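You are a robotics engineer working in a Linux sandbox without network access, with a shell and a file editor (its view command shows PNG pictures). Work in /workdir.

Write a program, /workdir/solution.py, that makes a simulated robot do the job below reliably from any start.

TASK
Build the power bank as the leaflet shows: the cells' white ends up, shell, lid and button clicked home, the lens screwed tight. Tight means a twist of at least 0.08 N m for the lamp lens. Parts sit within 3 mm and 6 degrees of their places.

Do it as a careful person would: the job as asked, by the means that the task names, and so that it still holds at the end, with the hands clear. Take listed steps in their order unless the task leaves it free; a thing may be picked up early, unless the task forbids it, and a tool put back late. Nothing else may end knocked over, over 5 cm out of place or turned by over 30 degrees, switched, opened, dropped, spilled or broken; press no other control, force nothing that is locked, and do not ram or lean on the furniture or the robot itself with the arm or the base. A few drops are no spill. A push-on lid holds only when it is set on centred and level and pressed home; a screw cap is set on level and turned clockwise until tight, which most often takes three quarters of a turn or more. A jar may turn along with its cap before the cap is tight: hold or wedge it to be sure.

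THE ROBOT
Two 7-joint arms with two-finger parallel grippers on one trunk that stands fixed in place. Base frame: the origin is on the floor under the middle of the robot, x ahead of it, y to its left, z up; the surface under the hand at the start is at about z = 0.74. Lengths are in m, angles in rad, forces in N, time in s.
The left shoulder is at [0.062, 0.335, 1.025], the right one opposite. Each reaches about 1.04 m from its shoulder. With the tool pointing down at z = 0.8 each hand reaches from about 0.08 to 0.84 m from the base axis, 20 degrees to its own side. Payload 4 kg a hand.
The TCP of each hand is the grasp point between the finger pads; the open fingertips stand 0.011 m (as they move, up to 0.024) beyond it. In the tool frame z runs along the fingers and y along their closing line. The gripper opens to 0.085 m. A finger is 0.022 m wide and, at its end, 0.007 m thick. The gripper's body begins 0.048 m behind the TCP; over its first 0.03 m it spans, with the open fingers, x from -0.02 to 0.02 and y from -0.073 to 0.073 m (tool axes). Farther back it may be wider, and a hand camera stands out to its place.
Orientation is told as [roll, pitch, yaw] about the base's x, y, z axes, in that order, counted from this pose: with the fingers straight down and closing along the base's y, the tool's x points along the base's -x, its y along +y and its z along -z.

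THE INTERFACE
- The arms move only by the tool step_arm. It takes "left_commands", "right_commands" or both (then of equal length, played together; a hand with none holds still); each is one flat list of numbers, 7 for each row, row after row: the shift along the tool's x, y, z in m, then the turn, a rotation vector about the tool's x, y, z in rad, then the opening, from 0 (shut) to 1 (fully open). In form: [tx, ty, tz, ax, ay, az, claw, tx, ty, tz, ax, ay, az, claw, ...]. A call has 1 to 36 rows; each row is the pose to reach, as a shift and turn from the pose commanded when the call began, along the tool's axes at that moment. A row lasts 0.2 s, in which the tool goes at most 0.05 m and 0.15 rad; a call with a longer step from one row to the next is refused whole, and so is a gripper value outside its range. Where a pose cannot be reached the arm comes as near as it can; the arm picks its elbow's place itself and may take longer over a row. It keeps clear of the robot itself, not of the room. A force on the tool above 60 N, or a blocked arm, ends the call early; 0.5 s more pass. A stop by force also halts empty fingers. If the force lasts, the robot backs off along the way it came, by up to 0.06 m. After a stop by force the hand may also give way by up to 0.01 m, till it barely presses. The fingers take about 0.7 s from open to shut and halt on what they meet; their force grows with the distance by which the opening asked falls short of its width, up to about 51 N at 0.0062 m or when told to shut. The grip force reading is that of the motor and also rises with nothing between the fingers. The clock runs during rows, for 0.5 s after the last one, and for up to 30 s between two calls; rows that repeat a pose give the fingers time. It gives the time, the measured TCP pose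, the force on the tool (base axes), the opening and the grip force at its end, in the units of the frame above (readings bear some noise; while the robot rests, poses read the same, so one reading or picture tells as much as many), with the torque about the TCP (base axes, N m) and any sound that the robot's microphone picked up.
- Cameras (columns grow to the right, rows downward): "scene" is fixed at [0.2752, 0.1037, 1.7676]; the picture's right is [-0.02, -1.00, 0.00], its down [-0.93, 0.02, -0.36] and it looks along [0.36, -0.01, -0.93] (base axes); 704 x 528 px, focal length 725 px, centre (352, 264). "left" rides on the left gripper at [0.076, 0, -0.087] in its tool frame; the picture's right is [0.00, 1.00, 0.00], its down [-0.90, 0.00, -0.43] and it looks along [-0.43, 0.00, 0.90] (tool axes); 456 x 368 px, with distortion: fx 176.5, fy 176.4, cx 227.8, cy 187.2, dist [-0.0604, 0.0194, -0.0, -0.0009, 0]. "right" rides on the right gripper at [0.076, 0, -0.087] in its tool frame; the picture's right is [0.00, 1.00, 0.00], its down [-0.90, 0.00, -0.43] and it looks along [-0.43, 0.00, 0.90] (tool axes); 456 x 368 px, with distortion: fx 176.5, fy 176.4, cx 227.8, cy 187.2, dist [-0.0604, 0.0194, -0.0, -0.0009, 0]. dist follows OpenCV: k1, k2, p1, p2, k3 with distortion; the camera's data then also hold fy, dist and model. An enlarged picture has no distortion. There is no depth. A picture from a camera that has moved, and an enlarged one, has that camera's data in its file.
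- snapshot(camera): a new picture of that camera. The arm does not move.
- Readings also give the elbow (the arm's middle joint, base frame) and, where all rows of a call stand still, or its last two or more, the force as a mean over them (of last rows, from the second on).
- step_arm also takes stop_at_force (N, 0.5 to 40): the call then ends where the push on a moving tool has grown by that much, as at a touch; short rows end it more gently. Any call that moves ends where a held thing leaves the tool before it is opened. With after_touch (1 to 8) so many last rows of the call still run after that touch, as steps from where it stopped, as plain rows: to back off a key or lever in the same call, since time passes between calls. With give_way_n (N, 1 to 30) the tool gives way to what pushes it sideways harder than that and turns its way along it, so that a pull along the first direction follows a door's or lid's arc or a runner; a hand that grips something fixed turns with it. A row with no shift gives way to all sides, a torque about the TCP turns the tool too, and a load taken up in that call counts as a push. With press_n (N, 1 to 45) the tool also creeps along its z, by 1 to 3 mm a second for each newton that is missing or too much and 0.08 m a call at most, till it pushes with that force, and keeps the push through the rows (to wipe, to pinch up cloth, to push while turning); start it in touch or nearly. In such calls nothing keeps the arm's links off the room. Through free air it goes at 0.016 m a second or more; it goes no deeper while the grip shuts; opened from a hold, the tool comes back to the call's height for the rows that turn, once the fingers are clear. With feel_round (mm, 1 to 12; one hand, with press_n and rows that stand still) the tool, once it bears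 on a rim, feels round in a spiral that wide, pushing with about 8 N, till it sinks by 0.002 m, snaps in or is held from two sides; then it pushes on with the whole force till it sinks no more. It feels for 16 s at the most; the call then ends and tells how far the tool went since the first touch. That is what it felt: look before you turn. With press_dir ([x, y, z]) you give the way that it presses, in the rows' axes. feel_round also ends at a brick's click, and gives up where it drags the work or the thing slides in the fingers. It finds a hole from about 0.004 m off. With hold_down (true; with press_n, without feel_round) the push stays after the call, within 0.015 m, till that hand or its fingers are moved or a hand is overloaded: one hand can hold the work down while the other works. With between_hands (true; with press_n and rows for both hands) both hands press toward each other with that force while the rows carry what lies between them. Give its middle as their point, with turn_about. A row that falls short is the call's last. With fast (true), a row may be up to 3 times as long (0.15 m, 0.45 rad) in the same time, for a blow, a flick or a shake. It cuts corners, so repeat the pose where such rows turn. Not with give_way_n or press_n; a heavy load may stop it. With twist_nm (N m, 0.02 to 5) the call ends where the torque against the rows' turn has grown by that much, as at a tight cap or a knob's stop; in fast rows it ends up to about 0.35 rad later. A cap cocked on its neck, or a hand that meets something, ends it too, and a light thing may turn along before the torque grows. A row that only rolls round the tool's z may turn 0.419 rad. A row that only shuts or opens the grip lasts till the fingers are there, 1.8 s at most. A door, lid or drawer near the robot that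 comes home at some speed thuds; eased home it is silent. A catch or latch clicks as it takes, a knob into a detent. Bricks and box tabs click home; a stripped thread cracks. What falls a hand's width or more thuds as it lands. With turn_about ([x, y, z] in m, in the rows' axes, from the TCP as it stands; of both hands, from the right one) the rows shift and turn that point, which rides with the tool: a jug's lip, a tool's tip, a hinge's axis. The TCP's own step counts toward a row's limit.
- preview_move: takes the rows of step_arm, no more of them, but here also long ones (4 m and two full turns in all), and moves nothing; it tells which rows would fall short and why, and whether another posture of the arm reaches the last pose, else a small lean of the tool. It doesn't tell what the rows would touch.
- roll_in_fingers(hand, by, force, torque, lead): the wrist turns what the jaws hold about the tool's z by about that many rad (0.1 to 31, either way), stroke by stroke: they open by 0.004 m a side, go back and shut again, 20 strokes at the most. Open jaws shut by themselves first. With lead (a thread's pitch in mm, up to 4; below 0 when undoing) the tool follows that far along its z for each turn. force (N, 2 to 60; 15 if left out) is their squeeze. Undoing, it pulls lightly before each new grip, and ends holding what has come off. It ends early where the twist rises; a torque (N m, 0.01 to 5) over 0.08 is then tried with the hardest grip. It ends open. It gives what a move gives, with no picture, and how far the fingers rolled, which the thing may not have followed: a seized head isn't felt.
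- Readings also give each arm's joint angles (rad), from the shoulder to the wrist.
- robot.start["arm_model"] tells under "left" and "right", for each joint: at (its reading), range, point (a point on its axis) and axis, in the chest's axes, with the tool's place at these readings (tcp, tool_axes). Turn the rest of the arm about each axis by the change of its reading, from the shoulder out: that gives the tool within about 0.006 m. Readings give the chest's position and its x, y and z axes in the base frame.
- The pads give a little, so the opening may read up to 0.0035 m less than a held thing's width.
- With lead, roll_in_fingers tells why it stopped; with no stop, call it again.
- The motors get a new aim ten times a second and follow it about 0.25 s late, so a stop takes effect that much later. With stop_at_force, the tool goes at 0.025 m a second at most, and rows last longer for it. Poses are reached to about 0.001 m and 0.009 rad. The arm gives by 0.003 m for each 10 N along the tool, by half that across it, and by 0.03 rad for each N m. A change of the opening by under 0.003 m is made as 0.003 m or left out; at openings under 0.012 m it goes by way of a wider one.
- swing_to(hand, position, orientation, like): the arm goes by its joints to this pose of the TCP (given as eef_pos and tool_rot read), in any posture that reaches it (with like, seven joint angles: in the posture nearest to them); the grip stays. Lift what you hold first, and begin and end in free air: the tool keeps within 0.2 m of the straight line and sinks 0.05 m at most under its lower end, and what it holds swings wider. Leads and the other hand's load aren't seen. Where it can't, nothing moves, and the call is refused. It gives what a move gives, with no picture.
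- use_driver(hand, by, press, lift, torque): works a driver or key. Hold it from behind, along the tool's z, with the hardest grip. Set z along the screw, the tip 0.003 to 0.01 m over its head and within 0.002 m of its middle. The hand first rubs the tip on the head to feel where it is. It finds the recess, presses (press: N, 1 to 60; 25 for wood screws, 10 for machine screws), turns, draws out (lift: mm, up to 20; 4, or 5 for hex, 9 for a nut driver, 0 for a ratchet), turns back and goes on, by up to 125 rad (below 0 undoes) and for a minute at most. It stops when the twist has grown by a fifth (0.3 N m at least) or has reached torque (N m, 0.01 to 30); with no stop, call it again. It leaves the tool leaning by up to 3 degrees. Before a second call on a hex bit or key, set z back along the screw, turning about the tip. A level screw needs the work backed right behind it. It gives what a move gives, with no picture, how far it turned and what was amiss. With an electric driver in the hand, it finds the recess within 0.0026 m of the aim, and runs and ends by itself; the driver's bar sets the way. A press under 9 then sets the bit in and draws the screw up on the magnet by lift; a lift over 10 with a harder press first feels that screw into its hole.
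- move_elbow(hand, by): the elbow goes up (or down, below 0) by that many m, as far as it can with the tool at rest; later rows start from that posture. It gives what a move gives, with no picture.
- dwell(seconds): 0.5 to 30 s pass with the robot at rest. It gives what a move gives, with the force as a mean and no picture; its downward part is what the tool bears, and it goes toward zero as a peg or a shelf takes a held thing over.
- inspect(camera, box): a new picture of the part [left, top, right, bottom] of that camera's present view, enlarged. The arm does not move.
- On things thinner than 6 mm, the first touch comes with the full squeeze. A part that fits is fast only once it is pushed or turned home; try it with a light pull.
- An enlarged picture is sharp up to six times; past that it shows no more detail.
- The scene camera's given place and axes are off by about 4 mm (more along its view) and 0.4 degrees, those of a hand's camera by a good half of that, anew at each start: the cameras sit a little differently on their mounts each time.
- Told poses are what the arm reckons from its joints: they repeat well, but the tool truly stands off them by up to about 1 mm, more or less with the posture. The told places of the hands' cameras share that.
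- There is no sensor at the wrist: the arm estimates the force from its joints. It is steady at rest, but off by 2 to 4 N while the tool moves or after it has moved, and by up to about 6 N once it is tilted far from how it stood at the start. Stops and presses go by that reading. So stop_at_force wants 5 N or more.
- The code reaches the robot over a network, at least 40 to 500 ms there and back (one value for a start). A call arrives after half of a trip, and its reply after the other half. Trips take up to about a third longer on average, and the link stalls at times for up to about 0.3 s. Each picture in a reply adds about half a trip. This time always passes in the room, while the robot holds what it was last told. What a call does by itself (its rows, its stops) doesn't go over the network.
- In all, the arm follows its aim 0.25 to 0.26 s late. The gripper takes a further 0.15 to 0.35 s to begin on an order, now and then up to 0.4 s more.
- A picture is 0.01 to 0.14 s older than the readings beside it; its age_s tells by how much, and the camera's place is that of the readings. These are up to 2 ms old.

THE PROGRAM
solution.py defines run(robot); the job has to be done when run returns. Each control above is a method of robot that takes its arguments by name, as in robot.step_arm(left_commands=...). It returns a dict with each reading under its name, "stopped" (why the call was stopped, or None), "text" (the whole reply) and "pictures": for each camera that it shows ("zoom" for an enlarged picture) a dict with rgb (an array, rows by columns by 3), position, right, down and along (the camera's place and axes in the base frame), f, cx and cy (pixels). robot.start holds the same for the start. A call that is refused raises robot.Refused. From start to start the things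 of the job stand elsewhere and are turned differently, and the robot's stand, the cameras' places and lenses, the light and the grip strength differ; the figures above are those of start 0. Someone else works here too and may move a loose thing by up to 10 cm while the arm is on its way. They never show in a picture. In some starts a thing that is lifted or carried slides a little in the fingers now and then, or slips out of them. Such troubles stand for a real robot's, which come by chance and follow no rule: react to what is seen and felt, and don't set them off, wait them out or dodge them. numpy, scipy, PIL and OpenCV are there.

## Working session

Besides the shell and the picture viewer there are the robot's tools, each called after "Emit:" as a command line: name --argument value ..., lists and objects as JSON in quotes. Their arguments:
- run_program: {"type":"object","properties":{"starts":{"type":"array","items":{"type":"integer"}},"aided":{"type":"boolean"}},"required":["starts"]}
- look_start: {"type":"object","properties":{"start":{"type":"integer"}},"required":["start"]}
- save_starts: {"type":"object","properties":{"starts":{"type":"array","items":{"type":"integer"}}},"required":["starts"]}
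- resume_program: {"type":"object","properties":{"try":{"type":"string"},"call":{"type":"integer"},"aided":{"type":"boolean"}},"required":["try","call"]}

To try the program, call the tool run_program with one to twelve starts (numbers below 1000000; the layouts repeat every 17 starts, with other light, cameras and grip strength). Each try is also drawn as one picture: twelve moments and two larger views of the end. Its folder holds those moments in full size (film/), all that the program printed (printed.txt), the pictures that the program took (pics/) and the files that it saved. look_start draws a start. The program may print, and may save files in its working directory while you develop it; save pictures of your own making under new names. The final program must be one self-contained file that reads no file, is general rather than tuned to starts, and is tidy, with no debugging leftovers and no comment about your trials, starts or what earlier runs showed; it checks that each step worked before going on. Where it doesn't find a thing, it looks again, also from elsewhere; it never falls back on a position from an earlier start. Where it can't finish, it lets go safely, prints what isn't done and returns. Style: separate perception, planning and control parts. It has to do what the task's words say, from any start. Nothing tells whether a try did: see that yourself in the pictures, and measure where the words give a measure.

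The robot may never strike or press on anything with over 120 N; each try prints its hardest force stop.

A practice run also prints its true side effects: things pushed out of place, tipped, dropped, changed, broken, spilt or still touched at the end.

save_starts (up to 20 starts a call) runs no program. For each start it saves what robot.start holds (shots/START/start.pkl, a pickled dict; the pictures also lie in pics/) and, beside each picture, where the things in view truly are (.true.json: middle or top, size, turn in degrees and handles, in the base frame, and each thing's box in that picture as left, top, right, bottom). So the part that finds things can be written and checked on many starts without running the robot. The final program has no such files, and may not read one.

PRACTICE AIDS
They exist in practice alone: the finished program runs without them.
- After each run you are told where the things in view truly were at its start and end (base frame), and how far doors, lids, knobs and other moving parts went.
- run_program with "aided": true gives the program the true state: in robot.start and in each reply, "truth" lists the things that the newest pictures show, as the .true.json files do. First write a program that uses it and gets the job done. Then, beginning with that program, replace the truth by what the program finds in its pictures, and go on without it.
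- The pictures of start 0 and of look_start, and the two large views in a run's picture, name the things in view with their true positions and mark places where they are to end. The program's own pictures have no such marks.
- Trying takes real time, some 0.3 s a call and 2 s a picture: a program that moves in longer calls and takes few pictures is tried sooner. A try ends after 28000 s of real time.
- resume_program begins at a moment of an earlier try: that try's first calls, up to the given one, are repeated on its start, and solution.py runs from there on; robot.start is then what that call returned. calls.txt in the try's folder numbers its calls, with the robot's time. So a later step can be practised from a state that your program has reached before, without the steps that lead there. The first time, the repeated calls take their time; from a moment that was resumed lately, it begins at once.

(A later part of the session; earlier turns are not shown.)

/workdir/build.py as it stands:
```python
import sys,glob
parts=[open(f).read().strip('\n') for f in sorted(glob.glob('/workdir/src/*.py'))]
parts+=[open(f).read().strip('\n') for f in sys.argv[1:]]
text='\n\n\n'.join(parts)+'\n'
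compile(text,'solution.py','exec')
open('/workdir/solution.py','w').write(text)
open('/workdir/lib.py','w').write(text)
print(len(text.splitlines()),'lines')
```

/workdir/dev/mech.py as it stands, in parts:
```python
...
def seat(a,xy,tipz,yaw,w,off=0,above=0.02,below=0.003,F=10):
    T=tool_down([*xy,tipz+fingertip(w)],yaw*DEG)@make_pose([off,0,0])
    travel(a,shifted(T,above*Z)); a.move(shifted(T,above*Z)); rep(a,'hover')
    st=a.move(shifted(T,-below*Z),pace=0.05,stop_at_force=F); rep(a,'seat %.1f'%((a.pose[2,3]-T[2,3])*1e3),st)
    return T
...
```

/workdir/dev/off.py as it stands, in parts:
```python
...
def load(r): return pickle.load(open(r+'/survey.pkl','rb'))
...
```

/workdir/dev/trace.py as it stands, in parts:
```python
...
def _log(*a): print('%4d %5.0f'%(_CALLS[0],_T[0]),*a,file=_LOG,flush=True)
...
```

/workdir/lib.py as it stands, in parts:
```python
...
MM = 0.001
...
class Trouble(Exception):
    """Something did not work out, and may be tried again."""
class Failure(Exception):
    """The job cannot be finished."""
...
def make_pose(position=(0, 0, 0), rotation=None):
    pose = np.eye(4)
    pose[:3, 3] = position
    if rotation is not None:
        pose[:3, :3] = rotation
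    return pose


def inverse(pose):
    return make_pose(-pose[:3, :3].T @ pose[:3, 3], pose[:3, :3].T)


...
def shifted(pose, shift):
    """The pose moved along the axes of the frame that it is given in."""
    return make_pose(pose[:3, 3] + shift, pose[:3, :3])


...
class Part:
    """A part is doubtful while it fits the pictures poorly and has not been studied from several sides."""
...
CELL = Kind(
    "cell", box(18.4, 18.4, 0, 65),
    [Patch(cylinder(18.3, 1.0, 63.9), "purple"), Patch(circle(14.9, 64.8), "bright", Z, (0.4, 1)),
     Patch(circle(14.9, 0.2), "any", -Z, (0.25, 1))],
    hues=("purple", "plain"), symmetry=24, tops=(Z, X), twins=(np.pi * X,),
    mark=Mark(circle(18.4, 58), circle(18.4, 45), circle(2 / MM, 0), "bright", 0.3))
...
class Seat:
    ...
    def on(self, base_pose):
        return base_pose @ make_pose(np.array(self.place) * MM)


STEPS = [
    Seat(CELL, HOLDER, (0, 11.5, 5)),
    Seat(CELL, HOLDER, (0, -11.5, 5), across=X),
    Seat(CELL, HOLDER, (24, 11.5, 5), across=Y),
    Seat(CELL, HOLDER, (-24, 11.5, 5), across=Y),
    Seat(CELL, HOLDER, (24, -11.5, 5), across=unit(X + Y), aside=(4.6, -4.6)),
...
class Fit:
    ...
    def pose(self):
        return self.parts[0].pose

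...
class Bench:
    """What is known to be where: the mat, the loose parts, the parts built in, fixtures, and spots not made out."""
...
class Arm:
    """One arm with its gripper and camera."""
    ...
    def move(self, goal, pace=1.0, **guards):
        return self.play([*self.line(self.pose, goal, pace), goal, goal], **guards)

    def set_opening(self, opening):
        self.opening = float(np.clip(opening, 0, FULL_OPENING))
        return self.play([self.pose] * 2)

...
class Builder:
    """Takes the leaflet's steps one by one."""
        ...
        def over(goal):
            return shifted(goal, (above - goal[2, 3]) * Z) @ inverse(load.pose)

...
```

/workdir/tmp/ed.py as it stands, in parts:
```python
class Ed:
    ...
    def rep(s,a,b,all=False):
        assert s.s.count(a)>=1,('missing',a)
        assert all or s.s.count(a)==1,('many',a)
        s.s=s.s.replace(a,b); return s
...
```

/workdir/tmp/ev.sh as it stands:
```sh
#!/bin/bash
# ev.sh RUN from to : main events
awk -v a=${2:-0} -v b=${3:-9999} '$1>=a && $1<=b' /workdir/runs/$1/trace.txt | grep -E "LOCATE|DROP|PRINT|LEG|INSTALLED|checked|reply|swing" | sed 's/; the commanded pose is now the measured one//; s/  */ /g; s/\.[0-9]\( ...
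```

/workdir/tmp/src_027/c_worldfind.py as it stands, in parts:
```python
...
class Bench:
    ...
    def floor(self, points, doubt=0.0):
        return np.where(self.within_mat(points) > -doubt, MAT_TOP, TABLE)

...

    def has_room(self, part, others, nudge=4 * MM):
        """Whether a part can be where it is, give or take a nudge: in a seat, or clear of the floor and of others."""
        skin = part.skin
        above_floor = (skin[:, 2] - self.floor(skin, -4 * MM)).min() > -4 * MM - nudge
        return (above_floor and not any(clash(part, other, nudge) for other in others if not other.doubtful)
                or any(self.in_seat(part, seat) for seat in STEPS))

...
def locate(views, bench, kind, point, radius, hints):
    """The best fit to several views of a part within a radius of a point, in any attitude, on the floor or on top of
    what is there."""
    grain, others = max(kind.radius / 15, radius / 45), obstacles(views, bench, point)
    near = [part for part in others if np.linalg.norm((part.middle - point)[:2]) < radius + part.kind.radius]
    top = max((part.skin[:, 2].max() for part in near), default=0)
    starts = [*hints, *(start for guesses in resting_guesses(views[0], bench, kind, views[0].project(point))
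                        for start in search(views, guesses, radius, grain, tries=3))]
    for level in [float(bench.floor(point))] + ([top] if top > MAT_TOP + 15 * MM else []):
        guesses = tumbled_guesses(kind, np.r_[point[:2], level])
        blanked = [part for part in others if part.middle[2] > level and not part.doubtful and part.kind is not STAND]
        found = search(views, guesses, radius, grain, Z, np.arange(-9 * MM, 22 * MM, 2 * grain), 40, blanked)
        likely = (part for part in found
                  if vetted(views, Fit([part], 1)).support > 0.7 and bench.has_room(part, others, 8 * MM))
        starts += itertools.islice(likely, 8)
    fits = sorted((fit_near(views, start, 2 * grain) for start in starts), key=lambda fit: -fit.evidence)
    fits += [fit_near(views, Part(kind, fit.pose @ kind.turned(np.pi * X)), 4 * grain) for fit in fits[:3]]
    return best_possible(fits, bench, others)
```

```bash
cd /workdir && sed -n 60,100p dev/off.py; cat dev/t_loc.py; sed -n 1,29p src/c_worldfind.py; python3 dev/show.py 4 0.6 034_start123:132,133,134,131 2>&1 | tail -2; grep -n "^BUTTON\|^LID\|^LENS" -A3 src/b_models.py | head -40
```

```text
def fixup(vs,b):
    """share the views' known parts, and tell the bench which are loose"""
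    ps=vs[0].parts; hs=[p for p in ps if p.kind is HOLDER]
    for v in vs: v.parts=ps
    b.loose=[p for p in ps if p.kind not in (HOLDER,STAND) and not (hs and np.linalg.norm((p.middle-hs[0].middle)[:2])<.035)]
# replays recorded studies: t_loc.py RUN[:kind[:from-to]] ...
import sys; sys.path.insert(0,'/workdir/dev')
from off import *
import collections,os
for a in sys.argv[1:]:
    run,kind,rng=(a.split(':')+['',''])[:3]; G=collections.defaultdict(list); lo,hi=map(int,rng.split('-')) if rng else (0,9999)
    for n,r in rec(run).items():
        if r['tag']=='locate' and kind in r['kind'] and lo<=n<=hi: G[r['call0']].append(r)
    for rs in G.values():
        r=rs[0]; K=KINDS[r['kind']]; vs=[rview(x)[0] for x in rs]; t0=time.time(); b,_=world(run,sweep_at(run,r['call0']))
        fixup(vs,b)
        f=locate(vs,b,K,r['point'],r.get('radius',float(os.environ.get('SPREAD',15))*MM+.6*K.radius),[Part(K,h) for h in r['hints']])
        ts=[t['centre'] for x in rs for t in x['truth'] if K.name in t['name']]
        d=min([np.linalg.norm((np.array(t)-r['point'])[:2]) for t in ts],default=9)
        print(run,r['n'],K.name,'true at %.0f'%(d*1e3),*(['s%.2f e%.0f ev%.0f'%(f.support,f.extent,f.evidence),tilt(f.parts[0]),*[np.round(x) for x in terr(f.parts[0],rs[-1]['truth'])]] if f.parts else []),'%.0fs'%(time.time()-t0),flush=True)
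# ======================================================================================== perception: finding things

def clash(part, other, nudge):
    """Whether two parts would be in each other, even after a nudge."""
    apart = np.linalg.norm(other.middle - part.middle) > other.kind.radius + part.kind.radius
    if apart or STAND in (part.kind, other.kind):
        return False
    nudges = nudge * grid(*[(-1, 0, 1)] * 3)[:, None]
    in_other, in_part = inside(other.body, part.skin[::3] + nudges), inside(part.body, other.skin[::3] - nudges)
    return (in_other.any(1) | in_part.any(1)).all()


class Bench:
    """What is known to be where: the mat, the loose parts, the parts built in, fixtures, and spots not made out."""

    def __init__(self, mat):
        self.mat = mat
        self.leaflet = mat @ make_pose(LEAFLET_FOOT * Y, turn(-LEAFLET_LEAN * X)), LEAFLET
        self.loose, self.built, self.fixtures, self.puzzles = [], [], [], []

    def things(self, *but):
        return [part for part in self.loose + self.built + self.fixtures if part not in but]

    def built_in(self, kind):
        return next(part for part in self.built if part.kind is kind)

    def top_of_build(self):
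        return max(part.skin[:, 2].max() for part in self.built)

190:LID = Kind(
191-    "lid", np.r_[box(78, 50, 0, 4.5), box(84, 56, 4.5, 14.7), box(18, 18, 14.7, 20.8, -23)],
192-    [Patch(block(84, 56, 4.3, 14.7), "dark"), Patch(rectangle(84, 56, 14.7), "any", Z),
193-     Patch(circle(16, 20.8, -23), "bright", Z), Patch(circle(7.9, 20.8, -23), "yellow", Z),
--
198:LENS = Kind(
199-    "lens", np.r_[box(27.6, 27.6, 0, 14.3), box(16, 16, 14.3, 19)],
200-    [Patch(circle(26.9, 14), "any", Z), Patch(dome(22.8, 13.75, 19), "any", Z, (0, 1)),
201-     Patch(cylinder(27.6, 0, 13.9), "any", Z, (-0.5, 0.5)),
--
204:BUTTON = Kind(
205-    "button", box(14, 14, 0, 15),
206-    [Patch(np.r_[block(14, 14, 1, 14), block(12, 12, 0, 15)], "warm"),
207-     Patch(circle(6.1, 15), "bright", Z, (0.5, 1)), Patch(circle(3.9, 15), "dark", Z, (0.5, 1))],
```

View /workdir/tmp/a.png

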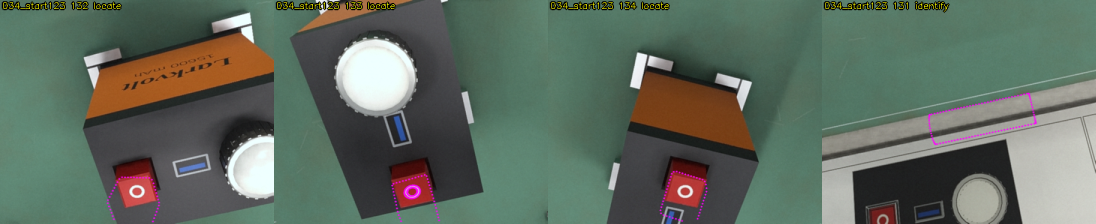

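```bash
cd /workdir/tmp && cat > e9.py <<'EOF'
from ed import Ed
with Ed('src/c_worldfind.py') as e:
    e.rep('''    def has_room(self, part''','''    def seated(self, kind):
        """A part of this kind as it would sit in each of its seats that is open."""
        return [Part(kind, seat.on(base.pose)) for seat in STEPS[max(len(self.built) - 1, 0):] for base in self.built
                if seat.kind is kind and base.kind is seat.base]

    def has_room(self, part''')
    e.rep('''    """The best fit to several views of a part within a radius of a point, in any attitude, on the floor or on top of
    what is there."""''','''    """The best fit to several views of a part within a radius of a point: in any attitude on the floor or on top of
    what is there, or fallen into a seat."""''')
    e.rep('''    for level in [float(bench.floor(point))]''','''    starts += [part for part in bench.seated(kind) if np.linalg.norm((part.middle - point)[:2]) < radius + 0.04]
    for level in [float(bench.floor(point))]''')
EOF
python3 e9.py; cd ..; python3 build.py; nproc; (python3 dev/t_loc.py 034_start123:button:130-200 > tmp/l1.txt 2>&1 & python3 dev/t_loc.py 034_start123:button:201-268 > tmp/l2.txt 2>&1 & python3 dev/t_loc.py 034_start72:button:0-260 > tmp/l3.txt 2>&1 & timeout 540 bash -c 'while pgrep -f t_loc.py >/dev/null; do sleep 5; done'; true); cat tmp/l1.txt tmp/l2.txt tmp/l3.txt
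```

```text
2177 lines
2
034_start123 132 button true at 1 s0.98 e83 ev48 0 [ 0.  1. -1.] 0 321s
034_start123 135 button true at 39 s0.46 e13 ev1 76 [-34.   0. -65.] 0 129s
034_start123 138 button true at 1 s0.94 e87 ev47 0 [ 0.  1. -1.] 0 54s
034_start123 201 button true at 1 s0.99 e85 ev51 1 [ 0.  1. -1.] 0 68s
034_start123 225 button true at 0 s0.97 e83 ev47 0 [ 0.  1. -1.] 0 343s
034_start123 228 button true at 39 s0.96 e64 ev36 1 [ 0.  1. -1.] 0 104s
034_start72 140 button true at 9000 s0.88 e51 ev24 179 [nan nan nan] nan 34s
034_start72 158 button true at 0 s0.98 e100 ev58 1 [ 1.  0. -1.] 0 35s
034_start72 166 button true at 1 s0.98 e83 ev48 0 [ 1.  0. -1.] 0 333s
034_start72 169 button true at 39 s0.95 e64 ev35 1 [ 1.  0. -0.] 0 103s
```

```bash
cd /workdir && pkill -f t_loc.py
cat runs/02[679]*/trace.txt runs/030*/trace.txt | grep PRINT | sed 's/.*PRINT //; s/^[a-z]*: //; s/row [0-9]*/row/; s/(.*hand)//; s/hold of the.*/hold/' | cut -c1-60 | sort | uniq -c
cat > dev/over.py <<'EOF'
# ---- dev: lets each kind of part go just over its seat, to practise the recovery; caps the shell's press ladder
_DROPPED=Counter(); _RNG=[]
_line_up=Builder.line_up
def line_up(self,seat,base,spin,above):
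    goal=_line_up(self,seat,base,spin,above); arm=self.robot.arm; load=self.robot.load
    if not _RNG: _RNG.append(np.random.default_rng(int(abs(arm.mount[0,3])*1e9)%100000))
    rng=_RNG[0]; k=seat.kind.name
    if _DROPPED[k] or seat.kind is CELL and rng.random()>.35: return goal
    _DROPPED[k]+=1
    h=rng.uniform(.1,1)*(above-goal[2,3]); low=h<above-goal[2,3]-8*MM
    off=np.r_[rng.normal(0,1,2)*(0 if low else 2*MM),h]
    arm.move(shifted(goal,off)@inverse(load.pose),pace=.1)
    o=arm.opening; arm.set_opening(arm.width+.005); arm.move(arm.pose@make_pose(-.04*Z),pace=.4); arm.set_opening(o)
    _log('DROP',k,off*1e3); raise Trouble('let go')
Builder.line_up=line_up
_advance=Builder.advance; _CNT=Counter()
def advance(self,seat):
    _CNT[seat]+=1
    if _CNT[seat]>9: raise Failure('gave up')
    return _advance(self,seat)
Builder.advance=advance
_puc=Arm.press_until_click; _play=Arm.play; _CAP=[0]
def press_until_click(self):
    if not 50*MM<self.width<60*MM: return _puc(self)
    for force in (15,20,25,30,35,40,45):
        def play(poses,**k):
            poses=list(poses)
            if k.get('press_n',0)>15: return None
            if k.get('press_n')==15: k['press_n']=force
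            r=_play(self,poses,**k)
            if not k: _log('  extra push after',force,self.link.snapped,np.array(self.link.robot.last[self.side+'_force']))
            return r
        self.play=play
        try:
            if _puc(self): return True
        finally: del self.play
    return False
Arm.press_until_click=press_until_click
EOF
python3 build.py dev/trace.py dev/over.py
```

```text
      1 Stopped: the lid could not be built in. Not done: lid, lens,
      7 it did not click home
      1 it does not show in its place
     32 stopped in row : the held thing left the tool; the commanded
      1 the arm fell short of its path
     13 the fingers did not get hold
      1 the right arm did not get to its goal
2303 lines
```

Emit:
run_program --starts '[117,118,132,119]' --aided true

```text
start 117: the program ran to its end; ended at 3604 s after 1348 calls; force stops 0; side effects: none; picture: runs/035_start117/film.png
truly, at the start (base frame, m): lithium cell middle [0.537, 0.335, 0.778], turned 72.0 degrees; lithium cell middle [0.49, 0.164, 0.778], turned -136.0 degrees; lithium cell middle [0.491, 0.093, 0.778], turned 50.0 degrees; lithium cell middle [0.686, -0.029, 0.778], turned -48.0 degrees; lithium cell middle [0.638, 0.101, 0.778], turned -133.0 degrees; lithium cell middle [0.738, 0.278, 0.778], turned 12.0 degrees; contact cover middle [0.677, 0.245, 0.755], turned 76.0 degrees; charging board middle [0.685, -0.13, 0.759], turned -90.0 degrees; power bank shell middle [0.576, -0.147, 0.774], turned -140.0 degrees; power bank lid middle [0.697, -0.309, 0.755], turned 154.0 degrees; power button middle [0.469, -0.193, 0.753], turned -161.0 degrees; lamp lens middle [0.584, -0.266, 0.755], turned -24.0 degrees; cell holder middle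 [0.595, 0.03, 0.756], turned -90.0 degrees; green work mat middle [0.61, 0.03, 0.747], turned -90.0 degrees; power bank leaflet middle [0.89, -0.02, 0.873], turned -90.0 degrees
truly, at the end (base frame, m): lithium cell middle [0.607, 0.054, 0.783], turned -1.0 degrees; lithium cell middle [0.607, 0.03, 0.783], turned -149.0 degrees; lithium cell middle [0.584, 0.006, 0.783], turned 49.0 degrees; lithium cell middle [0.607, 0.006, 0.783], turned 12.0 degrees; lithium cell middle [0.584, 0.054, 0.783], turned -148.0 degrees; lithium cell middle [0.584, 0.03, 0.783], turned 23.0 degrees; contact cover middle [0.596, 0.03, 0.818], turned -90.0 degrees; charging board middle [0.596, 0.03, 0.825], turned -90.0 degrees; power bank shell middle [0.595, 0.03, 0.795], turned 90.0 degrees; power bank lid middle [0.595, 0.03, 0.838], turned -90.0 degrees; power button middle [0.596, 0.005, 0.846], turned -180.0 degrees; lamp lens middle [0.596, 0.053, 0.852], turned -3.0 degrees; mini computer middle [0.492, 0.647, 0.774], turned -90.0 degrees; white plug middle [0.377, 0.619, 0.751], turned -90.0 degrees; white plug middle [0.377, 0.711, 0.751], turned -90.0 degrees; white lead middle [0.284, 0.665, 0.749]
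#126 cell: let go
#215 cover: let go
#254 board: let go
#309 shell: let go
#474 lid: let go
#518 lens: let go
#578 button: let go
#1346 Stopped: gave up. Not done: button.
calls 1348 sim 3604 cpu 1391 elbow-wall 0.21

start 118: the program ran to its end; ended at 3565 s after 1364 calls; force stops 0; side effects: none; picture: runs/035_start118/film.png
truly, at the start (base frame, m): lithium cell middle [0.532, 0.084, 0.778], turned -149.0 degrees; lithium cell middle [0.515, 0.357, 0.778], turned -28.0 degrees; lithium cell middle [0.503, 0.302, 0.778], turned -84.0 degrees; lithium cell middle [0.676, 0.027, 0.778], turned -48.0 degrees; lithium cell middle [0.717, 0.076, 0.778], turned 125.0 degrees; lithium cell middle [0.715, 0.264, 0.778], turned -146.0 degrees; contact cover middle [0.654, 0.246, 0.755], turned -109.0 degrees; charging board middle [0.685, -0.13, 0.759], turned -90.0 degrees; power bank shell middle [0.582, -0.126, 0.774], turned -67.0 degrees; power bank lid middle [0.693, -0.278, 0.756], turned 42.0 degrees; power button middle [0.475, -0.257, 0.753], turned 164.0 degrees; lamp lens middle [0.502, -0.098, 0.755], turned 29.0 degrees; cell holder middle [0.595, 0.03, 0.756], turned -90.0 degrees; green work mat middle [0.61, 0.03, 0.747], turned -90.0 degrees; white plug middle [0.377, 0.619, 0.751], turned -90.0 degrees; mini computer middle [0.492, 0.647, 0.774], turned -90.0 degrees
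truly, at the end (base frame, m): lithium cell middle [0.607, 0.055, 0.783], turned 150.0 degrees; lithium cell middle [0.607, 0.007, 0.783], turned -117.0 degrees; lithium cell middle [0.584, 0.054, 0.783], turned -129.0 degrees; lithium cell middle [0.584, 0.03, 0.783], turned -22.0 degrees; lithium cell middle [0.607, 0.031, 0.783], turned -176.0 degrees; contact cover middle [0.595, 0.031, 0.818], turned 90.0 degrees; charging board middle [0.596, 0.031, 0.825], turned -90.0 degrees; power bank shell middle [0.596, 0.031, 0.795], turned 90.0 degrees; power bank lid middle [0.596, 0.031, 0.838], turned -90.0 degrees; power button middle [0.596, 0.002, 0.846], turned 179.0 degrees; lamp lens middle [0.596, 0.054, 0.852], turned 7.0 degrees; mini computer middle [0.492, 0.647, 0.774], turned -90.0 degrees; white plug middle [0.377, 0.619, 0.751], turned -90.0 degrees; white lead middle [0.283, 0.665, 0.749]
#59 cell: let go
#220 cover: let go
#260 board: let go
#336 shell: let go
#453 lid: let go
#499 lens: let go
#575 button: let go
#1362 Stopped: gave up. Not done: button.
calls 1364 sim 3565 cpu 1244 elbow-wall 0.21

start 132: the program ran to its end; ended at 3312 s after 1199 calls; force stops 0; side effects: none; picture: runs/035_start132/film.png
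truly, at the start (base frame, m): lithium cell middle [0.491, 0.112, 0.778], turned -79.0 degrees; lithium cell middle [0.487, 0.338, 0.778], turned -4.0 degrees; lithium cell middle [0.499, 0.282, 0.778], turned -32.0 degrees; lithium cell middle [0.739, -0.026, 0.778], turned -148.0 degrees; lithium cell middle [0.68, 0.131, 0.778], turned 11.0 degrees; lithium cell middle [0.646, 0.361, 0.778], turned -17.0 degrees; contact cover middle [0.629, 0.228, 0.755], turned 167.0 degrees; charging board middle [0.685, -0.08, 0.759], turned -90.0 degrees; power bank shell middle [0.565, -0.085, 0.783], turned -94.0 degrees; power bank lid middle [0.704, -0.23, 0.756], turned -98.0 degrees; power button middle [0.433, -0.196, 0.747], turned 24.0 degrees; lamp lens middle [0.582, -0.239, 0.755], turned 85.0 degrees; cell holder middle [0.595, 0.08, 0.756], turned -90.0 degrees; green work mat middle [0.61, 0.08, 0.747], turned -90.0 degrees; power bank leaflet middle [0.883, 0.133, 0.873], turned -91.0 degrees
truly, at the end (base frame, m): lithium cell middle [0.584, 0.08, 0.783], turned -49.0 degrees; lithium cell middle [0.584, 0.104, 0.783], turned -48.0 degrees; lithium cell middle [0.607, 0.056, 0.783], turned -109.0 degrees; lithium cell middle [0.584, 0.055, 0.783], turned -102.0 degrees; lithium cell middle [0.606, 0.08, 0.783], turned 1.0 degrees; lithium cell middle [0.606, 0.104, 0.783], turned -107.0 degrees; contact cover middle [0.665, 0.096, 0.755], turned 101.0 degrees; charging board middle [0.685, -0.08, 0.759], turned -90.0 degrees; power bank shell middle [0.565, -0.085, 0.783], turned -94.0 degrees; power bank lid middle [0.704, -0.23, 0.756], turned -98.0 degrees; power button middle [0.433, -0.196, 0.747], turned 24.0 degrees; lamp lens middle [0.582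, -0.239, 0.755], turned 85.0 degrees; mini computer middle [0.492, 0.697, 0.774], turned -90.0 degrees; white plug middle [0.377, 0.669, 0.751], turned -90.0 degrees
#62 cell: let go
#236 cover: let go
#383 cover: no cover is to be seen
#492 cover: no cover is to be seen
#601 cover: no cover is to be seen
#710 cover: no cover is to be seen
#809 cover: no cover is to be seen
#907 cover: no cover is to be seen
#1195 cover: something has come to where it was to be set down
#1197 Stopped: gave up. Not done: cover, board, shell, lid, lens, button.
calls 1199 sim 3312 cpu 1433 elbow-wall 0.18

start 119: the program ran to its end; ended at 1573 s after 717 calls; force stops 0; side effects: none; picture: runs/035_start119/film.png
truly, at the start (base frame, m): lithium cell middle [0.587, 0.458, 0.778], turned -87.0 degrees; lithium cell middle [0.518, -0.009, 0.778], turned -137.0 degrees; lithium cell middle [0.522, 0.434, 0.778], turned 77.0 degrees; lithium cell middle [0.616, 0.251, 0.778], turned -112.0 degrees; lithium cell middle [0.742, 0.118, 0.778], turned -96.0 degrees; lithium cell middle [0.694, 0.437, 0.778], turned 158.0 degrees; contact cover middle [0.74, 0.315, 0.755], turned -104.0 degrees; charging board middle [0.735, -0.03, 0.759], turned -90.0 degrees; power bank shell middle [0.615, -0.035, 0.783], turned -94.0 degrees; power bank lid middle [0.758, -0.204, 0.756], turned 164.0 degrees; power button middle [0.523, -0.179, 0.753], turned -148.0 degrees; lamp lens middle [0.644, -0.192, 0.755], turned -164.0 degrees; white plug middle [0.427, 0.719, 0.751], turned -90.0 degrees; cell holder middle [0.645, 0.13, 0.756], turned -90.0 degrees; mini computer middle [0.542, 0.747, 0.774], turned -90.0 degrees; green work mat middle [0.66, 0.13, 0.747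], turned -90.0 degrees
truly, at the end (base frame, m): lithium cell middle [0.657, 0.154, 0.783], turned 168.0 degrees; lithium cell middle [0.634, 0.13, 0.783], turned -80.0 degrees; lithium cell middle [0.657, 0.106, 0.783], turned -31.0 degrees; lithium cell middle [0.657, 0.13, 0.783], turned -114.0 degrees; lithium cell middle [0.634, 0.106, 0.783], turned -8.0 degrees; lithium cell middle [0.634, 0.154, 0.783], turned 99.0 degrees; contact cover middle [0.645, 0.13, 0.818], turned 90.0 degrees; charging board middle [0.645, 0.13, 0.825], turned -91.0 degrees; power bank shell middle [0.645, 0.13, 0.795], turned -90.0 degrees; power bank lid middle [0.645, 0.13, 0.838], turned -90.0 degrees; power button middle [0.645, 0.103, 0.844], turned -90.0 degrees; lamp lens middle [0.646, 0.153, 0.852], turned -168.0 degrees; white plug middle [0.427, 0.719, 0.751], turned -90.0 degrees; mini computer middle [0.542, 0.747, 0.774], turned -90.0 degrees; white lead middle [0.333, 0.765, 0.749]; white plug middle [0.427, 0.811, 0.751], turned -90.0 degrees
#82 cell: let go
#223 cover: let go
#278 board: let go
#357 shell: let go
#475 lid: let go
#571 lens: let go
#660 button: let go
calls 717 sim 1573 cpu 419 elbow-wall 0.15
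```

```bash
cd /workdir && python3 build.py
grep -h "extra push" runs/035*/trace.txt | cut -c1-90; tmp/ev.sh 035_start117 575 800 | grep -v swing | cut -c1-125 | head -16; echo; tmp/ev.sh 035_start118 570 800 | grep -v swing | cut -c1-125 | head -14; echo;  tmp/ev.sh 035_start132 230 400 | grep -v swing | cut -c1-125 | head -14;  tmp/ev.sh 035_start132 905 1200 | grep -v swing | cut -c1-125 | tail -16
```

```text
2177 lines
 446  1026   extra push after 15 False [ 0.  -1.1 14.6]
 449  1033   extra push after 20 False [-1.9 -2.3 20.1]
 452  1039   extra push after 25 True [-3.  -2.9 23.1]
 422   920   extra push after 15 False [-2.3 -0.3 14.9]
 425   927   extra push after 20 False [-4.7 -1.3 20.1]
 428   933   extra push after 25 False [-6.3 -2.5 24.3]
 431   940   extra push after 30 True [-7.7 -3.  28.2]
 426   861   extra push after 15 False [-3.6  2.6 13.3]
 429   867   extra push after 20 False [-5.   2.6 19. ]
 432   874   extra push after 25 True [-7.4  4.9 23.1]
 578 1377 DROP button [ 0. 0. 20]
 578 1377 PRINT button: let go
 594 1406 LOCATE button <150> <151> <152> button [568. 1 883] t106 s0.46 e19 err[-28. -3 37] tilt 51 41s
 605 1460 LOCATE button <153> <154> <155> button [594 4 847] t106 s0.62 e35 err[-1 -0 1] tilt 51 35s
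 616 1514 LOCATE button <156> <157> <158> button [594 3 848] t94 s0.43 e50 err[-1 -1 2] tilt 51 22s
 672 1640 checked button [594 4 847] t106 err[-1 -0 1] tilt 51 doubt GONE
 685 1661 LOCATE button <178> <179> <180> button [603 -19 881] t93 s0.38 e18 err[ 7 -24 35] tilt 51 49s
 696 1715 LOCATE button <181> <182> <183> button [594 3 847] t97 s0.68 e34 err[-1 -1 1] tilt 51 40s
 707 1769 LOCATE button <184> <185> <186> button [594 3 848] t94 s0.42 e50 err[-1 -1 2] tilt 51 23s
 766 1902 checked button [594 4 847. ] t96 err[-1 -0 1. ] tilt 51 doubt 
 772 1924 checked button [594 4 847. ] t96 err[-1 -0 1. ] tilt 51 doubt GONE
 786 1952 LOCATE button <207> <208> <209> button [598 23 881] t73 s0.35 e40 err[ 2 18 35] tilt 51 44s
 797 2006 LOCATE button <210> <211> <212> button [594 4 847] t106 s0.63 e35 err[-1 -0 1] tilt 51 33s

 575 1306 DROP button [-0. -0. 18]
 575 1306 PRINT button: let go
 591 1336 LOCATE button <148> <149> <150> button [603 -21 881] t96 s0.40 e18 err[ 7 -23 35] tilt 45 42s
 602 1390 LOCATE button <151> <152> <153> button [595 1 848. ] t97 s0.58 e35 err[-0 -0 2. ] tilt 45 34s
 613 1444 LOCATE button <154> <155> <156> button [636 10 750] t90 s0.00 e23 err[ 40 8 -95] tilt 45 23s
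 675 1581 checked button [595 1 848. ] t97 err[-0 -0 2. ] tilt 45 doubt GONE
 690 1615 LOCATE button <179> <180> <181> button [568 3. 885] t89 s0.40 e19 err[-27 1. 39] tilt 45 42s
 701 1669 LOCATE button <182> <183> <184> button [595 1 848] t82 s0.67 e36 err[-0 -0 2] tilt 45 39s
 712 1723 LOCATE button <185> <186> <187> button [595 2 846. ] t95 s0.55 e40 err[-0 0 -0. ] tilt 45 25s
 773 1866 checked button [595 2 845] t92 err[-0 0 -0] tilt 45 doubt 
 777 1878 checked button [595 2 845] t92 err[-0 0 -0] tilt 45 doubt GONE
 791 1903 LOCATE button <209> <210> <211> button [567 3 885] t90 s0.41 e19 err[-28 1 39] tilt 45 41s

 236 462 DROP cover [ 3 -0 9]
 236 462 PRINT cover: let go
 257 509 LOCATE cover <80> <81> <82> cover [604 86 836] t34 s0.48 e260 err[ 1 6 12] tilt 26 32s
 268 561 LOCATE cover <83> <84> <85> cover [602 80 828] t15 s0.43 e227 err[-0 0 4] tilt 26 36s
 279 614 LOCATE cover <86> <87> <88> cover [601 80 823] t9 s0.46 e203 err[-1 0 -0] tilt 26 52s
 290 666 LOCATE cover <89> <90> <91> cover [762 348 761] t93 s0.41 e162 err[159 268 -62] tilt 26 14s
 310 718 LOCATE cover <97> <98> <99> cover [633 78 780] t91 s0.33 e155 err[ 30 -1 -43] tilt 26 32s
 321 772 LOCATE cover <100> <101> <102> cover [619. 63 789] t94 s0.48 e132 err[ 16. -16 -34] tilt 26 29s
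 374 904 LOCATE cover <119> <120> <121> cover [601 79 823] t2 s0.38 e207 err[-1 -0 -0] tilt 26 25s
 383 945 PRINT cover: no cover is to be seen
 398 975 LOCATE cover <125> <126> <127> cover [767 341 761] t78 s0.53 e111 err[164 261 -62] tilt 26 15s
 959 2587 checked cover [766 341 762] t78 err[163 261 -61] tilt 26 doubt GONE
 971 2613 LOCATE cover <322> <323> <324> cover [627 80 793] t88 s0.44 e139 err[ 24 0 -30] tilt 26 33s
1021 2737 LEG cover [603 71 835. ] t34 left w77 4>30 standing [609 231 755. ] c3 1.5s
1026 2748 checked cover [603 71 835. ] t34 err[ 0 -8 11. ] tilt 26 doubt GONE
1047 2802 LOCATE cover <350> <351> <352> cover [604 87 836] t35 s0.45 e260 err[ 1 7 12] tilt 26 37s
1058 2854 LOCATE cover <353> <354> <355> cover [603. 80 828. ] t14 s0.43 e227 err[-0. 0 4. ] tilt 26 48s
1069 2907 LOCATE cover <356> <357> <358> cover [621 82 785] t93 s0.53 e105 err[ 18 2 -38] tilt 26 62s
1080 2959 LOCATE cover <359> <360> <361> cover [621 83 786] t98 s0.53 e104 err[ 18 3 -37] tilt 26 38s
1091 3011 LOCATE cover <362> <363> <364> cover [766 341 762] t77 s0.55 e111 err[163 261 -61] tilt 26 20s
1095 3035 checked cover [766 341 762] t77 err[163 261 -61] tilt 26 doubt GONE
1111 3070 LOCATE cover <370> <371> <372> cover [603 71 835. ] t34 s0.46 e249 err[ 0 -8 11. ] tilt 26 36s
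1164 3205 LOCATE cover <389> <390> <391> cover [601 79 823] t2 s0.38 e207 err[-1 -0 -0] tilt 26 28s
1173 3250 LEG cover [621 83 786] t98 left w77 38>58 tipping [659 231 756] c0 3.1s
1178 3263 checked cover [621 83 786] t98 err[ 18 3 -37] tilt 26 doubt 
1195 3303 PRINT cover: something has come to where it was to be set down
1197 3306 PRINT Stopped: gave up. Not done: cover, board, shell, lid, lens, button.
```

```bash
cd /workdir && ls && wc -l src/*.py solution.py
```

```text
build.py
dev
lib.py
pics
runs
shots
solution.py
src
start0
tmp
trace.txt
   119 src/a_geometry.py
   367 src/b_models.py
   341 src/c_vision.py
   291 src/c_worldfind.py
    77 src/d_kinematics.py
   296 src/e_planner.py
   147 src/f_arm.py
   525 src/g_builder.py
  2177 solution.py
  4340 total
```

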